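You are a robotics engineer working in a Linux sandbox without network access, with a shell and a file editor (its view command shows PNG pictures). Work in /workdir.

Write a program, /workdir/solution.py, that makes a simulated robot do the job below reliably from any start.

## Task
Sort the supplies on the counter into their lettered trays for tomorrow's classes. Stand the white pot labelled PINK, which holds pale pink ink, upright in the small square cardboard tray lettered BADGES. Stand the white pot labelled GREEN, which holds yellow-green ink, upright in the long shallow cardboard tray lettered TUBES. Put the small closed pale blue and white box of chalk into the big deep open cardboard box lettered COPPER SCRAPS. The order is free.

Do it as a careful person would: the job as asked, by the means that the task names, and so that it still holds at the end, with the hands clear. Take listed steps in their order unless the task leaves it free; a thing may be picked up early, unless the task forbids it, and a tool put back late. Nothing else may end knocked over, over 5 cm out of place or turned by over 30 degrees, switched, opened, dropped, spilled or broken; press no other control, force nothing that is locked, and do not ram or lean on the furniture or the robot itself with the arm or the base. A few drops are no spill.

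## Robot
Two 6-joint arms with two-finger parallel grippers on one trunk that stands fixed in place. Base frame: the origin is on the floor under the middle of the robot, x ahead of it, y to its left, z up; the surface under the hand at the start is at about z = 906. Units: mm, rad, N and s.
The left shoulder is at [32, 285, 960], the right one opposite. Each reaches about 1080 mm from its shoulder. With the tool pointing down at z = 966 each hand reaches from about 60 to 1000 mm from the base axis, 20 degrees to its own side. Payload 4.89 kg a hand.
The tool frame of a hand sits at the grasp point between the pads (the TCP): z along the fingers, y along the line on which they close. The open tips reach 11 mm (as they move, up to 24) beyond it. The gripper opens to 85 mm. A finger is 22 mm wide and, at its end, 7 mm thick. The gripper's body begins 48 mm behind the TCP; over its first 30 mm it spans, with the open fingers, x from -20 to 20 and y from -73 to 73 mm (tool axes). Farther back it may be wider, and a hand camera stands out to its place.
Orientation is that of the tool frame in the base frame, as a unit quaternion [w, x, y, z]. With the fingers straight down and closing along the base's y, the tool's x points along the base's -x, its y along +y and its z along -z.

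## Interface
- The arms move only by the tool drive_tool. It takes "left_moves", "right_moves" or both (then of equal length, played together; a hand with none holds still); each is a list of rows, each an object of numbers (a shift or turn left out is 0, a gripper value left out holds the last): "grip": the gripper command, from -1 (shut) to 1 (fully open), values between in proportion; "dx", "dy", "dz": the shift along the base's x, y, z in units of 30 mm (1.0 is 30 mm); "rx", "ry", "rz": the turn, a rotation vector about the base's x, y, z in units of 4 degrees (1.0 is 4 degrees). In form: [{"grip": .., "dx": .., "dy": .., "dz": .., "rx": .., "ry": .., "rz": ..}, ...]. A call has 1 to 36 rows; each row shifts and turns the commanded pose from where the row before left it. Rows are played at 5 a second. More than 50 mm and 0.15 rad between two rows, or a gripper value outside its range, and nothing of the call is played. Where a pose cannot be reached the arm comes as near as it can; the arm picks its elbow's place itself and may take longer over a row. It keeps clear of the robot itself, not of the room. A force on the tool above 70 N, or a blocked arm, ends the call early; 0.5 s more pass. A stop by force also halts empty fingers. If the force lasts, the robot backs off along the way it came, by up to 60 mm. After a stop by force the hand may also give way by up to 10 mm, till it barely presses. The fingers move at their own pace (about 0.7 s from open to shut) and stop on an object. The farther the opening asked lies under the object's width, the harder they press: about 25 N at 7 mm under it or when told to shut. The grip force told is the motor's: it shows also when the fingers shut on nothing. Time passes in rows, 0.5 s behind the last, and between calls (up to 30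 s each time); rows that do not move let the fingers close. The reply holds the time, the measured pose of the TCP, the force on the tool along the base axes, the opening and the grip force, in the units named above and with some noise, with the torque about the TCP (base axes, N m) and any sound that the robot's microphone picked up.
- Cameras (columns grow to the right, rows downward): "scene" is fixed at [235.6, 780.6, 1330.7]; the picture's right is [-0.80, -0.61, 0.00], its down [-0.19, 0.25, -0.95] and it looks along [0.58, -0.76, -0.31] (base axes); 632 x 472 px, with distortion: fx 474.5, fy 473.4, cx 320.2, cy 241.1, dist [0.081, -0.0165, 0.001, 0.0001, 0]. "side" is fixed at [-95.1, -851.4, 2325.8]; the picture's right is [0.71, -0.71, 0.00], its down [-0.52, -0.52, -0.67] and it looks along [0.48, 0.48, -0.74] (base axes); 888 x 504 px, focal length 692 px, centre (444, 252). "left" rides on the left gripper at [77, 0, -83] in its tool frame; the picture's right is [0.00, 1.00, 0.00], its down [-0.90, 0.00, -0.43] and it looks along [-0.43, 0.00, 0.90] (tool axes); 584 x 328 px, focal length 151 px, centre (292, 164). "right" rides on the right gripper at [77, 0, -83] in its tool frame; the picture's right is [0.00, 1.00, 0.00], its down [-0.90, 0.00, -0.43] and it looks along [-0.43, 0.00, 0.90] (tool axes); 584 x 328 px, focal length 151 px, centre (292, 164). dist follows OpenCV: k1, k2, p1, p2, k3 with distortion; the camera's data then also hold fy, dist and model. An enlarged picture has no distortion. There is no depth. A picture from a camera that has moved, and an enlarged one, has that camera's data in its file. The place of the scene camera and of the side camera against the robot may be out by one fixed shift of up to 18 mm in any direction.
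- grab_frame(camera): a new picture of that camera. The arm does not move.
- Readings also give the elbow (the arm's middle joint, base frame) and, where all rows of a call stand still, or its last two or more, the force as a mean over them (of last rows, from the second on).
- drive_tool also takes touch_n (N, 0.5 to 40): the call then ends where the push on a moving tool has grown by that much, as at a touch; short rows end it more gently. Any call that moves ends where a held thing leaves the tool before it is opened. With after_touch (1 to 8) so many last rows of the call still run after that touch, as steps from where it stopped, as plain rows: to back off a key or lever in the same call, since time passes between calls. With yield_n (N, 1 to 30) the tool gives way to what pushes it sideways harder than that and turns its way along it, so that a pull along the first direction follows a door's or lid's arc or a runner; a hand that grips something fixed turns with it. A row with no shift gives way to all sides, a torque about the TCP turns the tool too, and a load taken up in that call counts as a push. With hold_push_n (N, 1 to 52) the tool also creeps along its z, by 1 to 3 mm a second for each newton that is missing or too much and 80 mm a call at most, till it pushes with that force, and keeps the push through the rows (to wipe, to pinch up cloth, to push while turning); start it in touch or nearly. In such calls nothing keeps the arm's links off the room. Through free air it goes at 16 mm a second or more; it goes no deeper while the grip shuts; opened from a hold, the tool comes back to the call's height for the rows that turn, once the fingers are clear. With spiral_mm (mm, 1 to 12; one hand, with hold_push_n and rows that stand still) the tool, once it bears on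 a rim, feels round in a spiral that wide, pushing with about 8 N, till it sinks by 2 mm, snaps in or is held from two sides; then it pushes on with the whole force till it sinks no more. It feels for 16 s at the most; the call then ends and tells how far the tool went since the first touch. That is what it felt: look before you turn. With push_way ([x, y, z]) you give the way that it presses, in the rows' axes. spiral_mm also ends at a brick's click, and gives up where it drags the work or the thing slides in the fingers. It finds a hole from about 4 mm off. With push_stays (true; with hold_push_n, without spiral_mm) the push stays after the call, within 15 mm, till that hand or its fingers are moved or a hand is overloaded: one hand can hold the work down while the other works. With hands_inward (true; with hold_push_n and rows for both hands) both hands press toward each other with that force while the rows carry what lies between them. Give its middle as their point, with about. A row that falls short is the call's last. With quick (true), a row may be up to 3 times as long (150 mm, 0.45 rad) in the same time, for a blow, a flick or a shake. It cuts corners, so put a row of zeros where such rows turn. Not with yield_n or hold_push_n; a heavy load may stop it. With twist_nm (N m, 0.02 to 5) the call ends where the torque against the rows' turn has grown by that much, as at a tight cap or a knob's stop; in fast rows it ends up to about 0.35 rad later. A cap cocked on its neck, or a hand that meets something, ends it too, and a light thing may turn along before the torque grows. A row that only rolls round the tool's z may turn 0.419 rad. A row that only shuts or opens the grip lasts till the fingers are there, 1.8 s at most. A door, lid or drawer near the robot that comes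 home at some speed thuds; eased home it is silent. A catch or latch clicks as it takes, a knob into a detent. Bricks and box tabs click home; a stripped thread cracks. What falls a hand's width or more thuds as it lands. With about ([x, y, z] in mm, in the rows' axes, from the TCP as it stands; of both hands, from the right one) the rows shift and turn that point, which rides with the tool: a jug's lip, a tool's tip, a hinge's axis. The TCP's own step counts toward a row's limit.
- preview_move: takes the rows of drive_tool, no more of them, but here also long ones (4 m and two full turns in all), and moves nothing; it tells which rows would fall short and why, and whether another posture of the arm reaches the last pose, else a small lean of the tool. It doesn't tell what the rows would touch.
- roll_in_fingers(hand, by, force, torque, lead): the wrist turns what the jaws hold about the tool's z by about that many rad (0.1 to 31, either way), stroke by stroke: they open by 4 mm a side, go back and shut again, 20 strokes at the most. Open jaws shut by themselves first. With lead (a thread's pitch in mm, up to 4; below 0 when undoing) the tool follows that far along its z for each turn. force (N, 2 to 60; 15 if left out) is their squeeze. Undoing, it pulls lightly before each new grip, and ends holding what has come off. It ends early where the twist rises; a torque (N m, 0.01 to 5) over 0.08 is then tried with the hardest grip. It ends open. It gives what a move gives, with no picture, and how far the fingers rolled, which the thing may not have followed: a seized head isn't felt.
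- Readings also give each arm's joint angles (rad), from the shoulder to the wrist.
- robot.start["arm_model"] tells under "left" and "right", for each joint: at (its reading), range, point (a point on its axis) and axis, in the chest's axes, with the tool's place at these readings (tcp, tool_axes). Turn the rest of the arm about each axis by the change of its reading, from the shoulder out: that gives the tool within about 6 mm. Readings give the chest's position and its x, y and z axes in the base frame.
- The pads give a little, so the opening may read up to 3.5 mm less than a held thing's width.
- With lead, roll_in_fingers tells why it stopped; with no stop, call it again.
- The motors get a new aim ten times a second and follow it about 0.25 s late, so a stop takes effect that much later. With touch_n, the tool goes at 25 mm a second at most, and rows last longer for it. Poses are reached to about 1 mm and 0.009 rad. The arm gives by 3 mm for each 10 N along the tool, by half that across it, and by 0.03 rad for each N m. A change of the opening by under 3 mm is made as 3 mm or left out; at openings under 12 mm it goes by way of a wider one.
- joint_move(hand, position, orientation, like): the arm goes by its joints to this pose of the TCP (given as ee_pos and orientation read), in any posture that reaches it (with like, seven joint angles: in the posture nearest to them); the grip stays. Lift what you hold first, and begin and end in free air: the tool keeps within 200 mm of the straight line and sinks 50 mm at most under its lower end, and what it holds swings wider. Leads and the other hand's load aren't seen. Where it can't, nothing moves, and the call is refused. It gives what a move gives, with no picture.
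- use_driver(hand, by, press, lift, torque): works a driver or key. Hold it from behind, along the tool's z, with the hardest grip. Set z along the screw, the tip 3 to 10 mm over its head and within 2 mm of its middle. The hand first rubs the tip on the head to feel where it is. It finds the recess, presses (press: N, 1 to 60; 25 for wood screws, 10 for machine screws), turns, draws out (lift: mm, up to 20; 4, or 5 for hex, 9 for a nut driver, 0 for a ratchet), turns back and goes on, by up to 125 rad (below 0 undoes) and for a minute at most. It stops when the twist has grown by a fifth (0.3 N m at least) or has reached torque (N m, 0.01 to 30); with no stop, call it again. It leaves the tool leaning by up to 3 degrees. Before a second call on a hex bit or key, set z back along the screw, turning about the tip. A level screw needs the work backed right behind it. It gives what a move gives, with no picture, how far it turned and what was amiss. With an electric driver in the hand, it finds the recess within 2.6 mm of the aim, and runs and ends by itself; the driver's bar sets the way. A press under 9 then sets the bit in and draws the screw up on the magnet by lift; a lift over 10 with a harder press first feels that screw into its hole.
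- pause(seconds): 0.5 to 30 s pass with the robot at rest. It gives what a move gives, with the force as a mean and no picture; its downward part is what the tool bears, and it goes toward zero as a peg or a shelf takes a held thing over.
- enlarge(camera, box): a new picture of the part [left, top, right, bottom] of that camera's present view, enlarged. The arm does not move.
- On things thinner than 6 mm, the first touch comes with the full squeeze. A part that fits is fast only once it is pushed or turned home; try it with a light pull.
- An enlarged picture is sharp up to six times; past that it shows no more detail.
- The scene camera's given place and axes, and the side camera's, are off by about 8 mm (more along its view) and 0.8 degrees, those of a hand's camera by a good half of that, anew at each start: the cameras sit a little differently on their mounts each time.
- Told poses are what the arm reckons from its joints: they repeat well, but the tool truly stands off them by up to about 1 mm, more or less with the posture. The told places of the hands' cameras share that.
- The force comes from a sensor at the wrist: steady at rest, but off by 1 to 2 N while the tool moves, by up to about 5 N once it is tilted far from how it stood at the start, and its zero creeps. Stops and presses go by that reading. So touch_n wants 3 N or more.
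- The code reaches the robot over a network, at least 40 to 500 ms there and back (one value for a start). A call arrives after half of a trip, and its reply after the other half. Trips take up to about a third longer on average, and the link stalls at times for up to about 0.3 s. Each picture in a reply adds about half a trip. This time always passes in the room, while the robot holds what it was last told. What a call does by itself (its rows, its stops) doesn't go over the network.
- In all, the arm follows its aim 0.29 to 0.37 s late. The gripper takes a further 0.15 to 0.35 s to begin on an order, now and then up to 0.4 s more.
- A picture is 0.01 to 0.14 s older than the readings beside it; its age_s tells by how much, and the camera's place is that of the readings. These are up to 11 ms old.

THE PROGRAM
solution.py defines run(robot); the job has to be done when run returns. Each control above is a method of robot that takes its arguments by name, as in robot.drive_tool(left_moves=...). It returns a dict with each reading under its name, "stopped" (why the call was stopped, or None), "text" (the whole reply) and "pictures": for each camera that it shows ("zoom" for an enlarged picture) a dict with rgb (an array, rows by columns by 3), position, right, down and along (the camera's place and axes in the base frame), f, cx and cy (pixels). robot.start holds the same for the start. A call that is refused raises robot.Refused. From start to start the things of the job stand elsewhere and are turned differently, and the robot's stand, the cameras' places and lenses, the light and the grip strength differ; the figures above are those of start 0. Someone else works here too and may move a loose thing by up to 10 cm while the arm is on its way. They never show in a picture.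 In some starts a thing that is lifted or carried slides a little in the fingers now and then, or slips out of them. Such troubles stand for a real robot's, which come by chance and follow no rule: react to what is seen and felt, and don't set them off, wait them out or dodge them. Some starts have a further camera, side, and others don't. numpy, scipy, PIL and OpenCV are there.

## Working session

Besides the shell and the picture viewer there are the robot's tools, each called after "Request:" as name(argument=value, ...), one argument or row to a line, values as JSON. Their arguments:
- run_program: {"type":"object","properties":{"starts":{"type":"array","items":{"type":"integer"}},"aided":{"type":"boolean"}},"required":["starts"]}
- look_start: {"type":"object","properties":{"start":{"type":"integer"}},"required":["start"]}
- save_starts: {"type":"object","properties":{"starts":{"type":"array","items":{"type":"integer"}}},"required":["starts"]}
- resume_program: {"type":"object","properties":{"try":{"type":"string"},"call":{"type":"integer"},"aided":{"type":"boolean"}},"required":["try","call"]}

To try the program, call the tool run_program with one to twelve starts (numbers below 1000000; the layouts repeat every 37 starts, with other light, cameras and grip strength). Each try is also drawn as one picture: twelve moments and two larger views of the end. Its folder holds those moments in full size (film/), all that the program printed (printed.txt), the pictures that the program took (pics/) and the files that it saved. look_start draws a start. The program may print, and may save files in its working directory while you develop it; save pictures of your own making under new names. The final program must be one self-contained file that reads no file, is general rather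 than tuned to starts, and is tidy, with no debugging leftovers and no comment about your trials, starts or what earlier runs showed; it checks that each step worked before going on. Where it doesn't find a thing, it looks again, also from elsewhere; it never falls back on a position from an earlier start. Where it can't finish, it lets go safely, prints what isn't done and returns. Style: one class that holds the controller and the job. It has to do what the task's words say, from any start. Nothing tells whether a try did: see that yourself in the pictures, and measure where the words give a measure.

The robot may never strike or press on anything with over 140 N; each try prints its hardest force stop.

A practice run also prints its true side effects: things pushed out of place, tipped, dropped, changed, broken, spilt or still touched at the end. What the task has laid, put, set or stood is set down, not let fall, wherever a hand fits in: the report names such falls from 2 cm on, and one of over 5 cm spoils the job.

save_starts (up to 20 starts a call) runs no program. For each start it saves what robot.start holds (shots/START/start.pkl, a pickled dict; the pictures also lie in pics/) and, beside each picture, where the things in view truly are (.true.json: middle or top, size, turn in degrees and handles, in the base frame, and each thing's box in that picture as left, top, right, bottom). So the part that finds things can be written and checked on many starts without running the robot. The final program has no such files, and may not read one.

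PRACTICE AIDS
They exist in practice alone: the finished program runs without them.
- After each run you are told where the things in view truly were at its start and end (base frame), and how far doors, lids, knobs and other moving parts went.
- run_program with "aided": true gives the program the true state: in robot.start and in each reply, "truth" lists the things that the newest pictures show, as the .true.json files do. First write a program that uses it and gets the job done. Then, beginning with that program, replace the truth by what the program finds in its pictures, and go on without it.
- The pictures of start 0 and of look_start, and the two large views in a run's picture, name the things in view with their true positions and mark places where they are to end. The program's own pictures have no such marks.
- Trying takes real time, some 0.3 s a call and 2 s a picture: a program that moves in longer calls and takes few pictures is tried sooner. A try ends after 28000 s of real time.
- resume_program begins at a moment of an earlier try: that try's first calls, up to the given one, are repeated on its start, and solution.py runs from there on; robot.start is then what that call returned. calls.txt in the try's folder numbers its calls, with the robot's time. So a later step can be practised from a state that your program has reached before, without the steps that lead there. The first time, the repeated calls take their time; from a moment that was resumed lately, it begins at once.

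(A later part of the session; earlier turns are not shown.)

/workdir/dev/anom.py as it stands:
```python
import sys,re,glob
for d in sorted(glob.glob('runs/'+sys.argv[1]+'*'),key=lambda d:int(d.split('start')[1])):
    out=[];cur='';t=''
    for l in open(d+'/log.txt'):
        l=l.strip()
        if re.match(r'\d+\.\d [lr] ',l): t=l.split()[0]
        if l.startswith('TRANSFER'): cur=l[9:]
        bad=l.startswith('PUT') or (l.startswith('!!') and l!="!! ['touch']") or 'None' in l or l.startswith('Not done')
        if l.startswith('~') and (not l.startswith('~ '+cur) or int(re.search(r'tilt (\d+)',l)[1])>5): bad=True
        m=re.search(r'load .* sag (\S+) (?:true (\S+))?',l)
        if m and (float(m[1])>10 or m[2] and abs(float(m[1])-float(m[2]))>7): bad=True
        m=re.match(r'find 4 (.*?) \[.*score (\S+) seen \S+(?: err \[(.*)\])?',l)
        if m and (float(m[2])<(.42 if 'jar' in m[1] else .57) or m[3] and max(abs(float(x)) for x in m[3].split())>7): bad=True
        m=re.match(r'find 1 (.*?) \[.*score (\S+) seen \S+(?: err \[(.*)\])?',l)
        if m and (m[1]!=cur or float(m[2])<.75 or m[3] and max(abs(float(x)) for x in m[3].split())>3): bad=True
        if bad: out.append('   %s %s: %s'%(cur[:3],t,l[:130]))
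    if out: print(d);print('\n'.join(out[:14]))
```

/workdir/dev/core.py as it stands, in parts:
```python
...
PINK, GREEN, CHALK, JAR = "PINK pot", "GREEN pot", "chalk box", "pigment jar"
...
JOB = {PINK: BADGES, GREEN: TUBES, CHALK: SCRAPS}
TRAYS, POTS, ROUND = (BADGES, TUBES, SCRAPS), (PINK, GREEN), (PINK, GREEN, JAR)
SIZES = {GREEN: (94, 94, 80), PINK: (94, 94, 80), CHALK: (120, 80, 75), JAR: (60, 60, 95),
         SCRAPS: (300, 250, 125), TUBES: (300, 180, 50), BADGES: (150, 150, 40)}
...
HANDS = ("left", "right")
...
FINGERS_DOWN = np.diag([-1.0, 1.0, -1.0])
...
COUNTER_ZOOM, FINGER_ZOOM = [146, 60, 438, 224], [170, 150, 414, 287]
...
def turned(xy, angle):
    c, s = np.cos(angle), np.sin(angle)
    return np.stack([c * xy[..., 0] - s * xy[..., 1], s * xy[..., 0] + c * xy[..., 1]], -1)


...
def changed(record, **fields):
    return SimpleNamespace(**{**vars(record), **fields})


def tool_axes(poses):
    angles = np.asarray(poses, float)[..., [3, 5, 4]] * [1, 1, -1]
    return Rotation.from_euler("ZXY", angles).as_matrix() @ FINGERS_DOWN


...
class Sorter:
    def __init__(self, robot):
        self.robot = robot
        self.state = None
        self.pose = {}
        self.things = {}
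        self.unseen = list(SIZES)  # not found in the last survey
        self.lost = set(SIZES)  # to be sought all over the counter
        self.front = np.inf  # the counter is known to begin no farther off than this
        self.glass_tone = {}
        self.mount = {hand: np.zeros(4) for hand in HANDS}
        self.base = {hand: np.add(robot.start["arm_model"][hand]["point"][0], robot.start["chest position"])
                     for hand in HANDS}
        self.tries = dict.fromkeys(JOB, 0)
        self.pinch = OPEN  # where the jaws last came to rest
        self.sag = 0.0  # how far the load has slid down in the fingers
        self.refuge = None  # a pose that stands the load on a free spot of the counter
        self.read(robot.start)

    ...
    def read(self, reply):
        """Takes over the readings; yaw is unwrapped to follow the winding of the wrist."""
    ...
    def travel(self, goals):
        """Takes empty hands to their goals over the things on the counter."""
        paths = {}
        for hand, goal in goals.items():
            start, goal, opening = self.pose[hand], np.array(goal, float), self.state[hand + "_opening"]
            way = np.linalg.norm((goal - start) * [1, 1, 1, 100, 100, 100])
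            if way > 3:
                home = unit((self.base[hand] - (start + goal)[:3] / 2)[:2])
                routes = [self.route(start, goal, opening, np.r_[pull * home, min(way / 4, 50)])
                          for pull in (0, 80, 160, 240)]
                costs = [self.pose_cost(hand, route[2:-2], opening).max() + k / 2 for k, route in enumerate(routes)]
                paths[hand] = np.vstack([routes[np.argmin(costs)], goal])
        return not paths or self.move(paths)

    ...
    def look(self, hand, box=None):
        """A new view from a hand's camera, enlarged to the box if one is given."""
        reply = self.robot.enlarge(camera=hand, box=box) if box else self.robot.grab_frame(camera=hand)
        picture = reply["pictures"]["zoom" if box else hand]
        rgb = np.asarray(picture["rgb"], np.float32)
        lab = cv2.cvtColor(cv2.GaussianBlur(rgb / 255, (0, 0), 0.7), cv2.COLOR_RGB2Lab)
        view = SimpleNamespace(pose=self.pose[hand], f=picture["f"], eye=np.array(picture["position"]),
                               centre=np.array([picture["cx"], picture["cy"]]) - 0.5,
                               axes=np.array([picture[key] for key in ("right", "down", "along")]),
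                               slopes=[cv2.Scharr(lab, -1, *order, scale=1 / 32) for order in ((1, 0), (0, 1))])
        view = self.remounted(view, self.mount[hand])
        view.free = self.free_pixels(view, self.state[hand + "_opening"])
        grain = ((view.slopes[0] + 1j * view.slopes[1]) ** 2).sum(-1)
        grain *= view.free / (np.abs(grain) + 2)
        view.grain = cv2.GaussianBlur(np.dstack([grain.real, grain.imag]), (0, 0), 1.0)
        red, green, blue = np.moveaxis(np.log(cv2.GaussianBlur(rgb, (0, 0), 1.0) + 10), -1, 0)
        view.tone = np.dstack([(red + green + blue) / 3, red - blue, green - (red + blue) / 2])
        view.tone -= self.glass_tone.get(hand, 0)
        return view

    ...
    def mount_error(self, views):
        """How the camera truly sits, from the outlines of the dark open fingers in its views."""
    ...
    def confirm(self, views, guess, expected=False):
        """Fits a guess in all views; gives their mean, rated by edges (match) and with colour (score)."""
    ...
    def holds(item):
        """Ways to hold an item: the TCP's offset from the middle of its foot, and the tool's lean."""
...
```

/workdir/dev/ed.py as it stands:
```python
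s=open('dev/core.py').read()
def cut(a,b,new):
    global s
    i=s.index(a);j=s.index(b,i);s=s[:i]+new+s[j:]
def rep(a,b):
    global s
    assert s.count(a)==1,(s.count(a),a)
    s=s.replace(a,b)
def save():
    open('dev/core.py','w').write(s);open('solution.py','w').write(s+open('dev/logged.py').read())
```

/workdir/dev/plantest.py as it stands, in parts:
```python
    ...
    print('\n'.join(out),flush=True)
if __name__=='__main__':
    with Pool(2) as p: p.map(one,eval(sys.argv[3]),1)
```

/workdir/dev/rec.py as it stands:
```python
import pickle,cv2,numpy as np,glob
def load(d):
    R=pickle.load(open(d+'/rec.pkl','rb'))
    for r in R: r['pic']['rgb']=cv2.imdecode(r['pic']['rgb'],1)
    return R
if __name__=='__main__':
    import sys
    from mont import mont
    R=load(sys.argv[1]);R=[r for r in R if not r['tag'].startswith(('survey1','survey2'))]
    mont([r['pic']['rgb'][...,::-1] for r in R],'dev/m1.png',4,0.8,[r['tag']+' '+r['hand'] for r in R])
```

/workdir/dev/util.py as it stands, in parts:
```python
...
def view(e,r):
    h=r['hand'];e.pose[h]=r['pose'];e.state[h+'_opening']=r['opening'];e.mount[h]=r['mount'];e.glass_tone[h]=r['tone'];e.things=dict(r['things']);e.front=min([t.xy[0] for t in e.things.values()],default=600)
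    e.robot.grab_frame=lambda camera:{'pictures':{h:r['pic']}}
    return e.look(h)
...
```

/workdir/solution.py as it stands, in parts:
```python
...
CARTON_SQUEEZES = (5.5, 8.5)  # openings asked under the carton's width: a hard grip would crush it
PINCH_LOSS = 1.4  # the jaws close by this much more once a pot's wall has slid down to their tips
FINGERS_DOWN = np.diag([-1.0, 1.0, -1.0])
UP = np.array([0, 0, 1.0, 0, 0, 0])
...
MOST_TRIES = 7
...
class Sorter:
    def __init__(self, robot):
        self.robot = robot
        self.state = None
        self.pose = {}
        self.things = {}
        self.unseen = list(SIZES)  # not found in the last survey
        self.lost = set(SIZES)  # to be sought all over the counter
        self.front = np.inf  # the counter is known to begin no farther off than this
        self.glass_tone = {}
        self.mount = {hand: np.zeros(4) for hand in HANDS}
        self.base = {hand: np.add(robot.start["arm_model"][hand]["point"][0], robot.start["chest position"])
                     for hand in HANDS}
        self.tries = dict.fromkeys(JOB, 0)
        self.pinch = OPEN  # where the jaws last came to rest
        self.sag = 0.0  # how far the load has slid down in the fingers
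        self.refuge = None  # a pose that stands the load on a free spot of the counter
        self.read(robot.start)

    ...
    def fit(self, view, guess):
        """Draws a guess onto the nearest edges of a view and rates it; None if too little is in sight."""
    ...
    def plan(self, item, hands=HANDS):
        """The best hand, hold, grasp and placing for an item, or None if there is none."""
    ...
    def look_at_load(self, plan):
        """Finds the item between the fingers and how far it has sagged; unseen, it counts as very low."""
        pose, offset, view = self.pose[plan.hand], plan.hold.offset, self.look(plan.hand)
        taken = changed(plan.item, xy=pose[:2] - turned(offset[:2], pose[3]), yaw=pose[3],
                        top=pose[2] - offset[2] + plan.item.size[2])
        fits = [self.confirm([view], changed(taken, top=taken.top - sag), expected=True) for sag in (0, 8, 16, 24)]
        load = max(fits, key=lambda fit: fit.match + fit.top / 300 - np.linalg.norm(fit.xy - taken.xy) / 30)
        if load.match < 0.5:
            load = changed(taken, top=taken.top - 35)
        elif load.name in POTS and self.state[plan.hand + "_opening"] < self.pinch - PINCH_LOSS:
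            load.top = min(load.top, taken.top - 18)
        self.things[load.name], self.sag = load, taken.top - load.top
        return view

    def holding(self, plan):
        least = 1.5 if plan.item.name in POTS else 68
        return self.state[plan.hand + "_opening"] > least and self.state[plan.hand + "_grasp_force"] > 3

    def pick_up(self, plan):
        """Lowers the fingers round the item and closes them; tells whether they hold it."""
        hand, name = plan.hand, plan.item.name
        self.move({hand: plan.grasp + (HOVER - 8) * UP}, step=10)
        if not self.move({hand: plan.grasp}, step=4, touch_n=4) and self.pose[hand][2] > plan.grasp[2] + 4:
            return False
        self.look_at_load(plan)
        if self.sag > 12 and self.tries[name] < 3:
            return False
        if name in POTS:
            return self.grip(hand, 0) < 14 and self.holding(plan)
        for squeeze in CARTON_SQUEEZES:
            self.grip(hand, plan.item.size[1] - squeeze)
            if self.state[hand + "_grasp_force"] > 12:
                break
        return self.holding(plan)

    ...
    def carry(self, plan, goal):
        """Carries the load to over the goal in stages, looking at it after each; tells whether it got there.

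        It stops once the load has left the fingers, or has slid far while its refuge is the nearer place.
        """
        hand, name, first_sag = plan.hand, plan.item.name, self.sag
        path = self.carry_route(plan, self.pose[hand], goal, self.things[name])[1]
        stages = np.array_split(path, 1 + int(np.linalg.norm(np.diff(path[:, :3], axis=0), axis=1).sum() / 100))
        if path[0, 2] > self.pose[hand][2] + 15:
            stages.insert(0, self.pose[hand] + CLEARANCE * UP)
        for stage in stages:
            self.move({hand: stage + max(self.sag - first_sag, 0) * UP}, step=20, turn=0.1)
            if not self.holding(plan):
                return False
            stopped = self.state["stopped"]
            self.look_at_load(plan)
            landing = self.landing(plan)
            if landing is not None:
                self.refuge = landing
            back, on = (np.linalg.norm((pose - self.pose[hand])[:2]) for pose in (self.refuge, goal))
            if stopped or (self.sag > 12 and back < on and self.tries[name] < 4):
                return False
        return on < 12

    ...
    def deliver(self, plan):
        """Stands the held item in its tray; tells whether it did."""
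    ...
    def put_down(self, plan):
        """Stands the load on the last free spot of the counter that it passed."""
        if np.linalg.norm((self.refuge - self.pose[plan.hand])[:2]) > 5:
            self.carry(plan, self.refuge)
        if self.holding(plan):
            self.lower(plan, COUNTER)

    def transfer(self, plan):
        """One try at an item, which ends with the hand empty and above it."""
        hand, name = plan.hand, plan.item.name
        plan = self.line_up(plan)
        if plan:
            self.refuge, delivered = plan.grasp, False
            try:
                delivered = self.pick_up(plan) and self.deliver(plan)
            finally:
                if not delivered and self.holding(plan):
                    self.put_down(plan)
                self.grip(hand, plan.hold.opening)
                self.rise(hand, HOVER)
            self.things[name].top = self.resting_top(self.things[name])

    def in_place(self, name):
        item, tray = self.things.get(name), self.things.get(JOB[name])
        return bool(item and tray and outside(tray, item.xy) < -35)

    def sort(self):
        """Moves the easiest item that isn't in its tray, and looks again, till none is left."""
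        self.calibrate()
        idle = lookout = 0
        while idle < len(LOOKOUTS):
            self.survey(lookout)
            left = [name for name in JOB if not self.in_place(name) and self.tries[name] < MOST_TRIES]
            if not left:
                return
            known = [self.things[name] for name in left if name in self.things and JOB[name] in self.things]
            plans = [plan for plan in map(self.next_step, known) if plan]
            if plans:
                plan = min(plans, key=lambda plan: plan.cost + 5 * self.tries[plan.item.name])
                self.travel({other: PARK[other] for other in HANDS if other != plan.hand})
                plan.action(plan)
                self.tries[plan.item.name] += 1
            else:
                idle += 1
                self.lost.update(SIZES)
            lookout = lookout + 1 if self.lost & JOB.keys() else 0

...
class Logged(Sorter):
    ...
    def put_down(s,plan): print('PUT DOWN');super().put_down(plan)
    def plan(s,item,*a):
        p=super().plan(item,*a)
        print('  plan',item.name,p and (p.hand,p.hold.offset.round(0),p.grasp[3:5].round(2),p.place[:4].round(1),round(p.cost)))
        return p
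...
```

```bash
cd /workdir && python3 dev/anom.py 022 | cut -c1-200 | head -80
```

```text
runs/022_start213
   cha 172.9: pic 37 look_at_load left    load chalk box sag 26.3 true 25.9 score 0.90 err [-0.4  0.5] -0.3
   cha 172.9: PUT DOWN
runs/022_start214
    7.3: plan chalk box None
    7.3: plan chalk box None
    7.3: plan chalk box None
    7.3: plan chalk box None
    7.3: plan chalk box None
    7.3: plan chalk box None
    7.3: plan chalk box None
   GRE 49.1: pic 13 look_at_load right    load GREEN pot sag 18.0 true 20.6 score 0.94 err [0.6 1.9] 0.0
   GRE 49.1: PUT DOWN
   GRE 62.6: plan chalk box None
   GRE 62.6: plan chalk box None
   GRE 62.6: plan chalk box None
   GRE 62.6: plan chalk box None
   GRE 62.6: plan chalk box None
runs/022_start219
   cha 121.4: pic 25 look_at_load left    load chalk box sag 35.0 true 27.2 score 0.99 err [19.7  2.3] 1.4
   cha 121.4: PUT DOWN
   cha 251.8: pic 46 look_at_load left    load chalk box sag 35.0 true 25.6 score 0.99 err [19.1  3.5] 1.2
   cha 251.8: PUT DOWN
```

```bash
cd /workdir && cat dev/util.py; cat > dev/replay.py <<'EOF'
"""Rebuild views from the pics/ of a try that ran without logging."""
import sys,json,glob,cv2,numpy as np
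sys.path.insert(0,'/workdir/dev')
from core import *
CAM=np.array([[0,1,0],[-.9004,0,-.435],[-.435,0,.9004]])
class Fake:
    def __init__(s): s.p=None
    def enlarge(s,camera,box): return {'pictures':{'zoom':s.p}}
    def grab_frame(s,camera): return {'pictures':{camera:s.p}}
def mk():
    e=Sorter.__new__(Sorter);e.robot=Fake();e.pose={};e.state={};e.things={};e.glass_tone={};e.mount={h:np.zeros(4) for h in HANDS};e.tries=dict.fromkeys(JOB,0);e.lost=set(SIZES);return e
def setpic(e,d,i,hand,opening,CAM,T):
    f=glob.glob(f'{d}/pics/{i:03d}_*.png')[0]
    p=json.load(open(f[:-3]+'json'));p['rgb']=cv2.imread(f)[...,::-1]
    A=np.array([p[k] for k in('right','down','along')]);axes=A.T@CAM
    u,_,vt=np.linalg.svd(axes);axes=u@vt
    yaw,roll,pitch=Rotation.from_matrix(axes@FINGERS_DOWN).as_euler('ZXY')
    e.pose[hand]=np.r_[np.array(p['position'])-axes@T,yaw,-pitch,roll];e.state[hand+'_opening']=opening;e.robot.p=p
if __name__=='__main__':
    from rec import load
    r=load('runs/022_start214')[13];p=r['pic'];ax=tool_axes(r['pose'])
    CAM=np.array([p[k] for k in('right','down','along')])@ax;T=(np.array(p['position'])-r['pose'][:3])@ax
    print(CAM,T,r['mount'],r['tone'])
    e=mk();d='runs/021_start214';V=[]
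    for i in(3,7): setpic(e,d,i,'right',85,CAM,T);V.append(e.look('right',FINGER_ZOOM))
    e.mount['right']=e.mount_error(V);print(e.mount);e.glass_tone['right']=r['tone']
    for g,ids in((64,(64,67)),(88,(88,92)),(112,(112,115)),(135,(135,138,140))):
        for i in ids:
            setpic(e,d,i,'right',36 if i==g else 4,CAM,T);pose=e.pose['right'];v=e.look('right')
            item=SimpleNamespace(name=PINK,size=SIZES[PINK])
            hold=min(e.holds(item),key=lambda h:np.abs(np.array(h.lean)-pose[4:]).sum());o=hold.offset
            taken=changed(item,xy=pose[:2]-turned(o[:2],pose[3]),yaw=pose[3],top=pose[2]-o[2]+80)
            F=[e.confirm([v],changed(taken,top=taken.top-s),expected=True) for s in(0,8,16,24)]
            print(i,pose.round(2),[(round(taken.top-f.top,1),round(f.match,2),round(np.linalg.norm(f.xy-taken.xy),1)) for f in F])
EOF
python3 dev/replay.py | sed 's/np.float[0-9]*//g'; grep -n " o " runs/022_start214/log.txt | sed -n 1,60p | cut -c1-130
```

```text
from core import *
from rec import load
import glob,pickle,time,sys
from multiprocessing import Pool
cv2.setNumThreads(1)
np.set_printoptions(suppress=True,linewidth=200,precision=2)
def mk(s=0):
    st=pickle.load(open('shots/%d/start.pkl'%s,'rb'));return Sorter(SimpleNamespace(start=st))
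def view(e,r):
    h=r['hand'];e.pose[h]=r['pose'];e.state[h+'_opening']=r['opening'];e.mount[h]=r['mount'];e.glass_tone[h]=r['tone'];e.things=dict(r['things']);e.front=min([t.xy[0] for t in e.things.values()],default=600)
    e.robot.grab_frame=lambda camera:{'pictures':{h:r['pic']}}
    return e.look(h)
def draw(e,v,rgb,things,k=2):
    im=cv2.resize(rgb[...,::-1],None,fx=k,fy=k,interpolation=cv2.INTER_CUBIC)
    for t in things:
        p=e.model_edges(v,t)[0];P=np.c_[turned(p[:,:2],t.yaw),p[:,2]]+np.r_[t.xy,t.top];s=e.in_sight(v,P,t.name)
        for q,ok in zip(project(v,P),s): cv2.circle(im,tuple(int(x) for x in np.clip((q+.5)*k,-999,9999)),2,(0,255,0) if ok else (0,0,255),-1)
    return im
[[ 1.45466849e-03  9.99985539e-01  1.85880312e-03]
 [-9.02041334e-01  2.03148538e-03 -4.31473828e-01]
 [-4.31475476e-01 -9.84311525e-04  9.02129467e-01]] [ 77.05650604  -1.27677228 -82.78329982] [4.95318832e+00 8.69501292e-01 4.09506614e+00 4.43865394e-05] [ 5.2520423  -0.31035453  0.01355258]
{'left': array([0., 0., 0., 0.]), 'right': array([ 5.31530203e+00,  9.87238296e-01,  4.27643503e+00, -4.60532861e-03])}
64 [ 8.0019e+02 -2.4008e+02  9.8633e+02  2.7000e+00 -3.5000e-01 -6.0000e-02] [((-0.9), (0.84), (0.5)), ((3.4), (0.71), (1.0)), ((15.6), (0.61), (0.9)), ((25.1), (0.47), (2.0))]
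67 [ 8.00040e+02 -2.39940e+02  1.00834e+03  2.70000e+00 -3.50000e-01
 -5.00000e-02] [((-0.1), (0.89), (1.3)), ((6.8), (0.73), (5.8)), ((15.9), (0.61), (6.3)), ((24.1), (0.76), (6.0))]
88 [ 7.9115e+02 -2.2806e+02  9.8601e+02  2.7000e+00 -3.5000e-01 -5.0000e-02] [((-0.7), (0.82), (0.3)), ((4.4), (0.73), (2.2)), ((15.4), (0.57), (1.6)), ((24.0), (0.4), (1.4))]
92 [ 7.9132e+02 -2.2860e+02  1.0076e+03  2.7000e+00 -3.5000e-01 -6.0000e-02] [((0.0), (0.81), (2.2)), ((6.8), (0.73), (7.0)), ((15.7), (0.55), (2.4)), ((24.4), (0.77), (5.6))]
112 [ 8.2764e+02 -2.2681e+02  9.8592e+02 -2.6000e+00 -3.4000e-01 -5.0000e-02] [((0.0), (0.89), (0.4)), ((4.3), (0.81), (1.7)), ((15.9), (0.6), (2.4)), ((24.9), (0.62), (1.5))]
115 [ 8.27690e+02 -2.26470e+02  1.00944e+03 -2.60000e+00 -3.40000e-01
 -6.00000e-02] [((-0.5), (0.59), (4.3)), ((8.0), (0.55), (3.5)), ((17.0), (0.85), (4.0)), ((24.1), (0.87), (5.9))]
135 [ 8.3045e+02 -2.2189e+02  9.8618e+02 -2.6000e+00 -3.4000e-01 -6.0000e-02] [((-0.1), (0.89), (0.4)), ((4.1), (0.78), (1.7)), ((15.6), (0.61), (2.5)), ((25.1), (0.58), (1.4))]
138 [ 8.30830e+02 -2.22090e+02  1.00881e+03 -2.60000e+00 -3.40000e-01
 -6.00000e-02] [((0.4), (0.91), (2.6)), ((6.7), (0.82), (6.8)), ((15.9), (0.64), (7.2)), ((23.9), (0.74), (5.4))]
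140 [ 8.29390e+02 -1.64580e+02  1.06181e+03 -2.47000e+00 -3.50000e-01
 -6.00000e-02] [((0.7), (0.87), (2.6)), ((6.7), (0.76), (6.3)), ((16.0), (0.58), (7.6)), ((23.8), (0.71), (5.0))]
1:2.1 l [ 629.  171. 1260.] [-0.    0.05  0.  ] F [0.9, 0.5, 0.0] o 85.2 0.1
2:2.1 r [ 630. -269. 1260.] [-0.    0.05  0.  ] F [0.0, 0.0, 0.1] o 85.2 0.0
3:5.0 l [ 630.  169. 1260.] [ 0.   0.8 -0. ] F [-1.5, 0.1, 1.8] o 85.2 0.0
4:5.0 r [ 629. -271. 1260.] [ 0.    0.81 -0.  ] F [0.5, 0.3, -4.1] o 85.2 0.1
5:7.3 l [ 630.  170. 1259.] [-0.    0.46  0.  ] F [-0.8, 0.9, 1.1] o 85.2 0.0
6:7.3 r [ 631. -270. 1261.] [-0.    0.45 -0.  ] F [0.5, 0.2, -1.6] o 85.2 0.0
30:28.7 l [ 480.  480. 1200.] [-0.01  0.3  -0.  ] F [-0.1, 0.3, 1.0] o 85.2 0.1
32:30.6 r [ 631. -270. 1261.] [0.   0.45 0.  ] F [0.6, 0.3, -2.1] o 36.8 0.0
33:37.8 r [ 766. -360. 1041.] [-2.8  -0.49  0.06] F [0.8, 0.9, -2.7] o 36.8 0.1
36:39.4 r [ 771. -361. 1041.] [-2.81 -0.49  0.06] F [0.4, 0.6, -2.8] o 36.8 0.0
39:41.0 r [ 772. -362. 1034.] [-2.8  -0.49  0.06] F [0.6, 1.0, -2.6] o 36.8 0.0
40:44.5 r [ 771. -362.  986.] [-2.8  -0.49  0.06] F [0.8, 0.8, -2.5] o 36.8 0.0
42:46.7 r [ 771. -362.  986.] [-2.8  -0.49  0.06] F [1.2, 0.9, -2.5] o 6.4 20.7
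44:49.1 r [ 771. -362. 1008.] [-2.8  -0.49  0.06] F [0.4, 0.7, -2.9] o 4.4 19.0
48:51.0 r [ 770. -362. 1005.] [-2.8  -0.5   0.06] F [0.3, 0.4, -2.6] o 4.4 18.8
51:53.6 r [ 770. -362. 1005.] [-2.8  -0.49  0.06] F [1.1, 0.9, -2.6] o 36.0 0.0
52:55.3 r [ 771. -362. 1059.] [-2.8  -0.49  0.06] F [0.3, 0.8, -3.0] o 36.0 0.0
53:62.6 l [ 630.  170. 1260.] [-0.    0.45 -0.  ] F [-0.8, 0.9, 0.6] o 85.2 0.1
54:62.6 r [ 630. -269. 1260.] [-0.01  0.45  0.01] F [0.7, 0.1, -2.4] o 36.0 0.3
77:80.9 l [ 479.  480. 1200.] [-0.01  0.3   0.  ] F [0.0, 0.2, 0.4] o 85.2 0.1
79:88.8 r [ 837. -241. 1041.] [-2.6  -0.34 -0.07] F [0.2, 0.5, -1.4] o 36.0 0.0
83:90.4 r [ 842. -240. 1041.] [-2.6  -0.35 -0.05] F [0.6, 0.6, -1.7] o 36.0 0.1
87:92.0 r [ 841. -241. 1033.] [-2.6  -0.35 -0.06] F [0.5, 0.9, -1.6] o 36.0 0.0
88:95.5 r [ 842. -242.  987.] [-2.6  -0.35 -0.06] F [0.1, 0.3, -1.4] o 36.0 0.1
90:97.7 r [ 842. -241.  987.] [-2.6  -0.35 -0.06] F [0.7, 0.7, -0.6] o 5.6 20.0
92:99.2 r [ 843. -241. 1008.] [-2.6  -0.35 -0.06] F [0.8, 0.6, -5.0] o 5.6 20.0
95:101.6 r [ 837. -177. 1063.] [-2.47 -0.35 -0.06] F [0.6, 0.5, -4.5] o 5.6 19.8
98:103.7 r [ 831. -109. 1063.] [-2.32 -0.35 -0.06] F [0.8, 0.1, -4.3] o 5.6 19.6
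101:105.8 r [ 827.  -46. 1063.] [-2.2  -0.35 -0.07] F [0.5, 0.5, -3.9] o 5.6 20.1
105:110.0 r [ 827.  -46. 1002.] [-2.2  -0.35 -0.07] F [0.0, 0.4, -4.3] o 5.6 19.5
107:112.3 r [827. -46. 991.] [-2.2  -0.34 -0.07] F [0.1, 0.7, -3.0] o 5.6 19.9
110:114.3 r [827. -45. 991.] [-2.2  -0.34 -0.07] F [0.4, 0.4, -1.0] o 36.0 0.0
111:116.0 r [ 826.  -45. 1046.] [-2.2  -0.34 -0.07] F [0.7, 0.8, -0.9] o 36.0 0.1
112:122.0 l [ 630.  170. 1260.] [ 0.    0.45 -0.  ] F [-0.7, 0.1, 0.4] o 85.2 0.0
113:122.0 r [ 630. -270. 1260.] [-0.    0.45  0.  ] F [0.3, 0.7, -1.8] o 36.0 0.1
135:138.9 l [ 480.  480. 1200.] [-0.01  0.3  -0.  ] F [0.0, -0.1, 0.0] o 85.2 0.0
137:147.4 r [ 771. -366. 1041.] [-2.8  -0.49  0.06] F [0.6, 0.5, -2.3] o 36.0 0.0
142:149.3 r [ 774. -366. 1033.] [-2.8  -0.49  0.06] F [0.4, 0.8, -1.9] o 36.0 0.1
143:152.8 r [ 774. -366.  986.] [-2.8  -0.49  0.06] F [0.3, 0.5, -2.4] o 36.0 0.1
145:155.0 r [ 774. -366.  986.] [-2.8  -0.49  0.06] F [1.2, 1.0, -2.4] o 6.4 19.8
146:156.5 r [ 774. -366. 1008.] [-2.8  -0.49  0.06] F [0.5, 0.6, -5.8] o 6.4 20.7
149:159.0 r [ 843. -332. 1072.] [-2.76 -0.49  0.06] F [0.0, 0.9, -5.9] o 6.4 20.6
152:161.4 r [ 916. -297. 1073.] [-2.69 -0.49  0.06] F [0.4, 0.6, -5.2] o 6.4 20.6
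155:163.5 r [ 984. -264. 1072.] [-2.65 -0.49  0.06] F [0.4, 0.6, -5.7] o 5.6 20.2
159:167.9 r [ 984. -265. 1004.] [-2.65 -0.49  0.06] F [0.3, 0.7, -5.1] o 5.6 20.2
161:169.8 r [ 985. -264.  996.] [-2.65 -0.49  0.06] F [1.1, 0.4, -5.1] o 5.6 19.1
165:172.8 r [ 985. -264.  997.] [-2.65 -0.49  0.06] F [0.6, 0.8, -2.5] o 36.0 0.1
167:174.6 r [ 985. -264. 1052.] [-2.65 -0.49  0.06] F [0.6, 1.0, -2.7] o 36.0 0.1
168:181.8 l [ 630.  170. 1261.] [0.   0.45 0.  ] F [-1.1, 0.7, 0.6] o 85.2 0.1
169:181.8 r [ 630. -271. 1260.] [-0.    0.45  0.  ] F [0.5, 0.3, -2.2] o 36.0 0.1
190:199.7 r [ 480. -479. 1200.] [0.01 0.31 0.  ] F [0.4, 0.5, -0.9] o 36.0 0.1
193:202.0 l [ 630.  170. 1260.] [ 0.    0.45 -0.  ] F [-0.7, 0.9, 1.1] o 30.0 0.0
194:202.0 r [ 479. -480. 1200.] [0.01 0.3  0.  ] F [0.2, 0.4, -1.3] o 36.0 0.1
195:208.6 l [ 987.  116. 1029.] [ 2.4 -0.6  0. ] F [-1.0, 1.0, 1.6] o 30.0 0.0
197:212.0 l [ 988.  117. 1006.] [ 2.39 -0.61 -0.01] F [-1.1, 1.9, 4.0] o 30.0 0.1
199:215.9 l [ 937.  101. 1005.] [ 2.4  -0.61 -0.01] F [3.4, 1.2, 9.8] o 30.8 0.4
201:217.4 l [ 936.  100. 1022.] [ 2.4 -0.6 -0. ] F [-1.5, 0.8, 1.7] o 30.0 0.0
202:224.0 l [ 630.  170. 1260.] [ 0.    0.45 -0.  ] F [-1.4, 0.8, 0.7] o 30.0 0.1
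203:224.0 r [ 630. -270. 1260.] [-0.    0.45  0.  ] F [0.4, 0.1, -2.2] o 36.0 0.1
214:240.7 r [ 480. -480. 1200.] [0.01 0.31 0.01] F [0.2, -0.1, -1.3] o 36.0 0.0
```

```bash
cd /workdir && grep -h '!!' runs/0*/log.txt | grep -v "\['touch'\]" | sed 's/[0-9.]\+/N/g' | cut -c1-260 | sort | uniq -c | sort -rn | head -12; cat > dev/events.py <<'EOF'
import re,glob,numpy as np,sys
rows=[];n={}
for d in sorted(glob.glob('runs/0*')):
    try: L=open(d+'/log.txt').read().split('\n')
    except: continue
    if int(d[5:8])<10: continue
    cur=None;st=None
    for l in L:
        if l.startswith('TRANSFER'): cur=l[9:12];st=None
        m=re.match(r'(\d+\.\d) [lr] \[(.*?)\] \[(.*?)\] F \[(.*?)\] o (\S+) (\S+)',l)
        if m:
            t=float(m[1]);p=np.array(m[2].split(),float);o=float(m[5]);f=float(m[6])
            if st is None and f>8 and cur: st=dict(t=t,p=p,o=o,way=0,last=p,sag=0,done=False);n[cur]=n.get(cur,0)+1
            elif st and not st['done']:
                st['way']+=np.linalg.norm(p-st['last']);st['last']=p;st['now']=(t,o)
                if cur!='cha' and o<1.5 or cur=='cha' and f<3 and o<80: print(d,cur,'LOST t%.1f way %.0f'%(t-st['t'],st['way']),p);st['done']=True
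                if o>(30 if cur!='cha' else 83): st['done']=True
        m=re.search(r'load .* sag (\S+) (?:true (\S+))?',l)
        if m and st and 'now' in st and not st['done']:
            s=float(m[2] or m[1])
            if cur!='cha': rows.append((st['o'],st['now'][1],float(m[1]),s))
            if s-st['sag']>6: print(d,cur,'slide %.0f t%.1f way %.0f'%(s-st['sag'],st['now'][0]-st['t'],st['way']),'o',st['o'],st['now'][1],'est',m[1])
            st['sag']=s
print(n);R=np.array(rows)
for lo,hi in((-9,6),(6,14),(14,19),(19,50)):
    r=R[(R[:,3]>lo)&(R[:,3]<=hi)];print(lo,hi,len(r),'loss',dict(zip(*[x.tolist() for x in np.unique((r[:,0]-r[:,1]).round(1),return_counts=True)])),'abs',dict(zip(*[x.tolist() for x in np.unique(r[:,1].round(1),return_counts=True)])))
EOF
python3 dev/events.py
```

```text
     15    !! ["stopped in row N (right hand): the force on the tool changed by as much as was asked; the commanded pose now lies on the row's line, as far along as "]
     15    !! ["stopped in row N (left hand): the force on the tool changed by as much as was asked; the commanded pose now lies on the row's line, as far along as t"]
     13    !! ['left hand out of reach, approached as far as the arm can: row N (row N: joint N at its end (N is at the shoulder); short by N mm and N rad)']
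      5    !! ['stopped in row N (left hand): the held thing left the tool; the commanded pose is now the measured one']
      4    !! ['stopped in row N (right hand): the held thing left the tool; the commanded pose is now the measured one']
      1    !! ['right hand out of reach, approached as far as the arm can: row N (row N: joint N at its end (N is at the shoulder); short by N mm and N rad)']
      1    !! ['heard: crack']
runs/019_start66 cha LOST t6.5 way 1109 [ 480. -480. 1200.]
runs/020_start140 GRE LOST t4.1 way 109 [ 830. -335. 1067.]
runs/022_start213 cha slide 26 t4.3 way 96 o 78.9 78.9 est 26.3
runs/022_start214 GRE slide 21 t2.4 way 22 o 6.4 4.4 est 18.0
runs/022_start219 cha slide 27 t7.0 way 104 o 78.8 78.4 est 35.0
runs/022_start219 cha slide 25 t6.1 way 103 o 78.8 78.4 est 35.0
{'GRE': 16, 'PIN': 14, 'cha': 15}
-9 6 152 loss {0.0: 115, 0.2: 4, 0.3: 10, 0.4: 6, 0.5: 4, 0.6: 2, 0.7: 3, 0.8: 6, 1.1: 2} abs {4.7: 5, 5.0: 7, 5.1: 2, 5.2: 8, 5.5: 2, 5.6: 24, 5.7: 13, 5.8: 2, 6.0: 11, 6.1: 10, 6.3: 20, 6.4: 14, 6.5: 11, 6.7: 5, 6.8: 3, 7.2: 2, 7.5: 9, 7.6: 4}
6 14 0 loss {} abs {}
14 19 0 loss {} abs {}
19 50 1 loss {2.0: 1} abs {4.4: 1}
```

```bash
cd /workdir && ls runs/*/log.txt | wc -l; ls runs/*/log.txt | cut -d/ -f2 | tr '\n' ' '; echo; grep -n " o " runs/012_start82/log.txt | sed -n 8,20p | cut -c1-150; sed -n 30,50p runs/012_start82/log.txt | cut -c1-150
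```

```text
89
004_start0 004_start1 004_start10 004_start13 004_start14 004_start18 004_start2 004_start5 004_start8 004_start9 005_start4 005_start6 005_start7 006_start11 006_start12 006_start15 006_start16 006_start17 006_start19 006_start37 006_start38 006_start39 006_start40 009_start17 009_start18 009_start19 009_start39 010_start41 010_start42 010_start43 010_start44 010_start45 010_start46 010_start47 010_start48 010_start49 010_start50 010_start51 010_start52 011_start53 011_start54 011_start55 011_start56 011_start74 011_start75 011_start76 011_start77 011_start78 011_start79 011_start80 011_start81 012_start82 012_start83 012_start84 012_start85 012_start86 012_start87 012_start88 012_start89 012_start90 012_start91 012_start92 012_start93 013_start111 013_start112 013_start113 013_start114 013_start115 013_start20 013_start21 013_start22 013_start23 013_start24 015_start29 015_start31 019_start103 019_start140 019_start29 019_start66 020_start103 020_start140 020_start177 020_start29 020_start31 020_start87 022_start212 022_start213 022_start214 022_start219 
22:31.9 r [ 630. -270. 1260.] [-0.    0.45  0.  ] Fz 0.7 o 36.4 0.0
23:38.8 r [ 677. -465. 1042.] [-2.89 -0.35  0.06] Fz 0.3 o 36.4 0.0
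26:40.5 r [ 684. -468. 1042.] [-2.9  -0.35  0.06] Fz 0.5 o 36.4 0.0
29:42.1 r [ 684. -467. 1033.] [-2.9  -0.35  0.07] Fz -0.3 o 36.4 0.0
30:45.6 r [ 684. -467.  987.] [-2.9  -0.35  0.07] Fz 0.4 o 36.4 0.0
32:47.8 r [ 684. -467.  987.] [-2.9  -0.35  0.06] Fz 0.6 o 5.1 31.3
34:49.4 r [ 683. -467. 1008.] [-2.9  -0.35  0.06] Fz -3.1 o 5.1 31.3
37:51.7 r [ 753. -507. 1011.] [-2.88 -0.35  0.06] Fz 2.3 o 1.7 27.1
42:55.2 r [ 753. -508. 1010.] [-2.88 -0.35  0.06] Fz 0.3 o 36.0 0.1
43:56.9 r [ 752. -508. 1066.] [-2.88 -0.35  0.06] Fz -0.4 o 36.0 0.0
44:63.9 l [ 630.  170. 1259.] [0.   0.45 0.  ] Fz -0.5 o 85.3 0.1
45:63.9 r [ 631. -270. 1260.] [ 0.    0.46 -0.  ] Fz 0.2 o 36.0 0.0
59:79.4 l [ 480.  480. 1200.] [-0.   0.3 -0. ] Fz -0.7 o 85.3 0.2
45.6 r [ 684. -467.  987.] [-2.9  -0.35  0.07] Fz 0.4 o 36.4 0.0
  pic 12 look_at_load right    load GREEN pot sag 0.8 true 0.4 score 0.93 err [ 0.7 -0.3] 0.0
47.8 r [ 684. -467.  987.] [-2.9  -0.35  0.06] Fz 0.6 o 5.1 31.3
      ~ GREEN pot [ 698. -510.  946.] -113.0 tilt 0 rel [ -3.  45. -41.]
49.4 r [ 683. -467. 1008.] [-2.9  -0.35  0.06] Fz -3.1 o 5.1 31.3
      ~ GREEN pot [ 697. -509.  967.] -113.0 tilt 0 rel [ -3.  44. -41.]
  pic 13 look_at_load right    load GREEN pot sag 1.2 true 0.8 score 0.95 err [ 0.9 -0. ] 0.0
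51.7 r [ 753. -507. 1011.] [-2.88 -0.35  0.06] Fz 2.3 o 1.7 27.1
      ~ GREEN pot [ 770. -550.  946.] -110.0 tilt 0 rel [ -6.  46. -65.]
  pic 14 look_at_load right    load GREEN pot sag 24.7 true 24.6 score 0.94 err [ 1.5 -0.4] 0.0
PUT DOWN
   !! ['touch']
55.2 r [ 753. -508. 1010.] [-2.88 -0.35  0.06] Fz 0.3 o 36.0 0.1
56.9 r [ 752. -508. 1066.] [-2.88 -0.35  0.06] Fz -0.4 o 36.0 0.0
63.9 l [ 630.  170. 1259.] [0.   0.45 0.  ] Fz -0.5 o 85.3 0.1
63.9 r [ 631. -270. 1260.] [ 0.    0.46 -0.  ] Fz 0.2 o 36.0 0.0
  pic 15 survey left
  pic 17 survey right
    find 4 GREEN pot [ 766. -549.] -165 h80 score 0.74 seen 2.68 err [-4.9  2.2] 0.0
    find 4 PINK pot [ 653. -168.] -0 h80 score 0.85 seen 2.88 err [-2.3 -0.5] 0.0
    find 4 chalk box [721.  37.] 24 h75 score 0.85 seen 3.74 err [-2.7 -0.2] 0.5
```

```bash
cd /workdir && sed -i 's/ F \\\[(\.\*?)\\\] o / F(.*?) o /' dev/events.py && sed -i 's/<10: continue/<4: continue/' dev/events.py && python3 dev/events.py
```

```text
runs/006_start17 cha LOST t2.5 way 110 [ 744.   92. 1029.]
runs/006_start19 cha LOST t2.3 way 116 [ 861.  110. 1061.]
runs/009_start17 PIN slide 22 t1.7 way 23 o 5.1 2.7 est 8.5
runs/009_start19 PIN slide 21 t1.7 way 21 o 7.2 2.9 est 16.3
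runs/010_start46 PIN slide 7 t4.1 way 102 o 7.6 6.4 est 1.3
runs/010_start46 cha slide 29 t3.1 way 106 o 78.4 78.4 est 25.2
runs/010_start47 cha LOST t2.2 way 104 [ 824.   80. 1070.]
runs/010_start48 cha slide 7 t10.7 way 400 o 77.7 77.1 est 8.9
runs/010_start50 cha slide 22 t1.7 way 21 o 78.5 78.5 est 21.6
runs/010_start50 cha LOST t5.4 way 107 [ 779.   41. 1028.]
runs/011_start53 GRE LOST t3.4 way 88 [ 746. -289. 1063.]
runs/011_start56 GRE slide 19 t1.7 way 20 o 5.7 3.4 est 18.0
runs/011_start56 cha slide 13 t2.3 way 21 o 77.1 76.8 est 21.1
runs/011_start56 cha slide 15 t1.6 way 22 o 76.8 77.9 est 35.0
runs/011_start74 GRE slide 23 t1.6 way 23 o 5.9 2.9 est 18.0
runs/011_start79 PIN slide 25 t3.9 way 99 o 7.7 3.2 est 24.3
runs/011_start79 cha slide 24 t4.8 way 115 o 78.4 78.4 est 26.0
runs/011_start79 PIN LOST t3.8 way 106 [ 810.  -63. 1048.]
runs/011_start79 cha slide 7 t1.5 way 22 o 78.4 78.4 est 8.3
runs/011_start81 cha slide 7 t10.8 way 304 o 78.3 78.1 est 8.4
runs/012_start82 GRE slide 24 t3.9 way 102 o 5.1 1.7 est 24.7
runs/012_start82 PIN LOST t8.5 way 278 [ 861.  -81. 1062.]
runs/012_start83 GRE slide 7 t10.6 way 349 o 6.1 4.0 est 8.5
runs/012_start85 GRE slide 21 t1.7 way 21 o 7.2 2.9 est 18.0
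runs/012_start85 GRE slide 14 t7.3 way 205 o 6.5 5.0 est 16.2
runs/012_start91 PIN LOST t4.2 way 83 [ 729.   25. 1027.]
runs/013_start22 PIN slide 12 t1.6 way 22 o 7.5 10.8 est 24.5
runs/019_start66 cha LOST t6.5 way 1109 [ 480. -480. 1200.]
runs/020_start140 GRE LOST t4.1 way 109 [ 830. -335. 1067.]
runs/022_start213 cha slide 26 t4.3 way 96 o 78.9 78.9 est 26.3
runs/022_start214 GRE slide 21 t2.4 way 22 o 6.4 4.4 est 18.0
runs/022_start219 cha slide 27 t7.0 way 104 o 78.8 78.4 est 35.0
runs/022_start219 cha slide 25 t6.1 way 103 o 78.8 78.4 est 35.0
{'GRE': 86, 'PIN': 88, 'cha': 90}
-9 6 781 loss {-2.7: 1, 0.0: 628, 0.2: 4, 0.3: 38, 0.4: 34, 0.5: 32, 0.6: 4, 0.7: 11, 0.8: 6, 0.9: 11, 1.1: 8, 1.5: 2, 2.7: 2} abs {4.4: 3, 4.7: 5, 4.8: 12, 4.9: 4, 5.0: 15, 5.1: 19, 5.2: 39, 5.3: 9, 5.4: 8, 5.5: 2, 5.6: 63, 5.7: 50, 5.8: 15, 5.9: 20, 6.0: 45, 6.1: 92, 6.3: 25, 6.4: 83, 6.5: 63, 6.7: 19, 6.8: 50, 6.9: 1, 7.1: 4, 7.2: 63, 7.3: 5, 7.5: 16, 7.6: 29, 7.7: 8, 8.0: 4, 8.1: 6, 8.2: 3, 9.9: 1}
6 14 14 loss {-3.3: 1, 0.9: 3, 1.2: 6, 1.5: 2, 2.1: 2} abs {4.0: 2, 4.8: 3, 5.0: 2, 6.4: 6, 10.8: 1}
14 19 5 loss {1.5: 2, 2.3: 1, 2.5: 2} abs {3.4: 1, 3.6: 2, 5.0: 2}
19 50 8 loss {1.8: 1, 2.0: 1, 2.4: 1, 3.0: 1, 3.4: 1, 4.3: 2, 4.5: 1} abs {1.7: 1, 2.7: 1, 2.9: 3, 3.2: 1, 3.3: 1, 4.4: 1}
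```

```bash
cd /workdir && cat > dev/sag2.py <<'EOF'
from util import *
def one(d):
    try: R=load(d)
    except Exception as x: return []
    e=mk();out=[];ref=None
    for k,r in enumerate(R):
        tag,_,n=r['tag'].partition(' ')
        if tag=='look_at_load' and n in POTS and r['truth'].get(n) and r['opening']<20:
            try: v=view(e,r)
            except Exception: continue
            t=r['truth'][n];pose=r['pose'];item=SimpleNamespace(name=n,size=SIZES[n])
            hold=min(e.holds(item),key=lambda h:np.abs(np.array(h.lean)-pose[4:]).sum());o=hold.offset
            taken=changed(item,xy=pose[:2]-turned(o[:2],pose[3]),yaw=pose[3],top=pose[2]-o[2]+80)
            if np.linalg.norm(t.xy-taken.xy)>30: continue
            F=[e.confirm([v],changed(taken,top=taken.top-s),expected=True) for s in(0,8,16,24)]
            out.append((d,k,r['opening'],taken.top-t.z-40,t.tilt,np.linalg.norm(t.xy-taken.xy),np.array([(taken.top-f.top,f.match,np.linalg.norm(f.xy-taken.xy)) for f in F])))
    return out
if __name__=='__main__':
    with Pool(2) as p: O=sum(p.map(one,sorted(glob.glob('runs/009*')+glob.glob('runs/01*')+glob.glob('runs/02*'))),[])
    pickle.dump(O,open('dev/sag2.pkl','wb'))
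    M=[]
    for d,k,o,s,tilt,off,F in O:
        val=F[:,1]-F[:,0]/300-F[:,2]/30;m=val[:2].max()-val[2:].max()
        if s>10 or m<0.1: print(d[5:],k,'o',o,'true %.0f tilt %s off %.0f margin %.2f'%(s,tilt,off,m),F[:,1])
        else: M.append(m)
    print(len(M),np.percentile(M,[0,1,5,25,50]))
EOF
python3 dev/sag2.py
```

```text
009_start17 30 o 2.7 true 22 tilt 0 off 4 margin -0.14 [0.55 0.78 0.81 0.86]
009_start17 31 o 3.3 true 26 tilt 4 off 1 margin -0.35 [0.44 0.54 0.74 0.93]
009_start19 24 o 2.9 true 21 tilt 0 off 6 margin -0.30 [0.58 0.67 0.99 0.85]
011_start56 13 o 3.4 true 19 tilt 1 off 2 margin 0.01 [0.54 0.9  0.92 0.83]
011_start74 13 o 2.9 true 23 tilt 0 off 3 margin -0.32 [0.41 0.6  0.91 0.95]
011_start79 18 o 3.2 true 24 tilt 0 off 4 margin -0.43 [0.41 0.68 0.93 0.96]
011_start79 46 o 9.9 true 6 tilt 3 off 3 margin -0.21 [0.46 0.5  0.74 0.83]
012_start82 14 o 1.7 true 25 tilt 0 off 3 margin -0.31 [0.47 0.5  0.81 0.94]
012_start83 37 o 4.0 true 12 tilt 9 off 13 margin 0.16 [0.58 0.78 0.79 0.51]
012_start83 38 o 4.0 true 13 tilt 9 off 12 margin 0.00 [0.6  0.75 0.97 0.46]
012_start83 39 o 3.6 true 16 tilt 9 off 12 margin 0.12 [0.71 0.68 0.91 0.46]
012_start83 40 o 3.6 true 16 tilt 9 off 12 margin 0.11 [0.7  0.65 0.9  0.47]
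012_start84 14 o 6.0 true 0 tilt 4 off 4 margin 0.10 [0.87 0.91 0.71 0.81]
012_start85 12 o 2.9 true 21 tilt 0 off 2 margin -0.35 [0.46 0.74 0.99 0.94]
012_start85 33 o 5.0 true 15 tilt 6 off 10 margin -0.13 [0.5  0.74 0.99 0.51]
012_start85 34 o 5.0 true 14 tilt 6 off 11 margin -0.08 [0.64 0.76 0.99 0.42]
012_start85 35 o 5.0 true 14 tilt 6 off 10 margin -0.08 [0.7  0.76 0.99 0.42]
012_start85 36 o 5.0 true 15 tilt 6 off 10 margin -0.04 [0.71 0.76 0.96 0.45]
013_start22 23 o 10.8 true 12 tilt 12 off 7 margin -0.32 [0.4  0.42 0.58 0.85]
022_start214 13 o 4.4 true 21 tilt 2 off 2 margin -0.33 [0.58 0.67 0.94 0.82]
788 [0.11 0.17 0.25 0.38 0.49]
```

```bash
cd /workdir && python3 - <<'EOF'
import sys;sys.path.insert(0,'dev')
from ed import *
rep("""PINCH_LOSS = 1.4  # the jaws close by this much more once a pot's wall has slid down to their tips
""","""PINCH_LOSS = 1.4  # jaws that close by this much more hint that the load has slid to their tips
DEEP_SAG = 12.0  # a load that has slid this far in the fingers is no longer held well
""")
cut("""        load = max(fits, key=lambda fit: fit.match + fit.top / 300""","""        self.things[load.name], self.sag""","""        loosened = self.state[plan.hand + "_opening"] < self.pinch - PINCH_LOSS
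        load = max(fits, key=lambda fit: fit.match + fit.top / 300 - np.linalg.norm(fit.xy - taken.xy) / 30
                   + 0.2 * (loosened and fit.top < taken.top - DEEP_SAG))
        if load.match < 0.5:
            load = changed(taken, top=taken.top - 35)
""")
rep("if self.sag > 12 and self.tries[name] < 3:","if self.sag > DEEP_SAG and self.tries[name] < 3:")
rep("(self.sag > 12 and back < on","(self.sag > DEEP_SAG and back < on")
rep("""        self.tries = dict.fromkeys(JOB, 0)
""","""        self.tries = dict.fromkeys(JOB, 0)
        self.delivered = dict.fromkeys(JOB, False)  # felt to stand in its tray before it was let go
""")
cut("""            self.refuge, delivered = plan.grasp, False""","""                    self.put_down(plan)""","""            self.refuge, self.delivered[name] = plan.grasp, False
            try:
                self.delivered[name] = self.pick_up(plan) and self.deliver(plan)
            finally:
                if not self.delivered[name] and self.holding(plan):
""")
rep("""    def sort(self):
        \"\"\"Moves the easiest item that isn't in its tray, and looks again, till none is left.\"\"\"""","""    def pending(self):
        \"\"\"The items still worth a try: out of their trays, or fallen in and to be stood anew.\"\"\"
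        return [name for name in JOB
                if not (self.in_place(name) and self.delivered[name]) and self.tries[name] < MOST_TRIES]

    def sort(self):
        \"\"\"Moves the easiest pending item, and looks again, till none is left.\"\"\"""")
rep("""            left = [name for name in JOB if not self.in_place(name) and self.tries[name] < MOST_TRIES]
""","""            left = self.pending()
""")
save()
EOF
cat dev/mkresume.py; cat > dev/probe2.py <<'EOF'
def run(robot):
    s=robot.start
    print(s['text'][-900:])
    r=robot.grab_frame(camera='right');r=robot.grab_frame(camera='scene')
    for t in r['truth']:
        if t['name'] in('mixing pot','badge box'): print(t)
EOF
cp solution.py dev/sol_keep.py; cp dev/probe2.py solution.py
```

```text
from util import *
st=mk().robot.start
s=open('dev/core.py').read()+open('dev/logged.py').read()
s+='''
def run(robot):
    robot.start.setdefault('arm_model',%r)
    np.set_printoptions(suppress=True,linewidth=200,precision=3)
    s=Logged(robot)
'''%({h:{'point':[list(map(float,st['arm_model'][h]['point'][0]))]} for h in HANDS})
s+=''.join('    '+l for l in sys.stdin)
open('solution.py','w').write(s)
```

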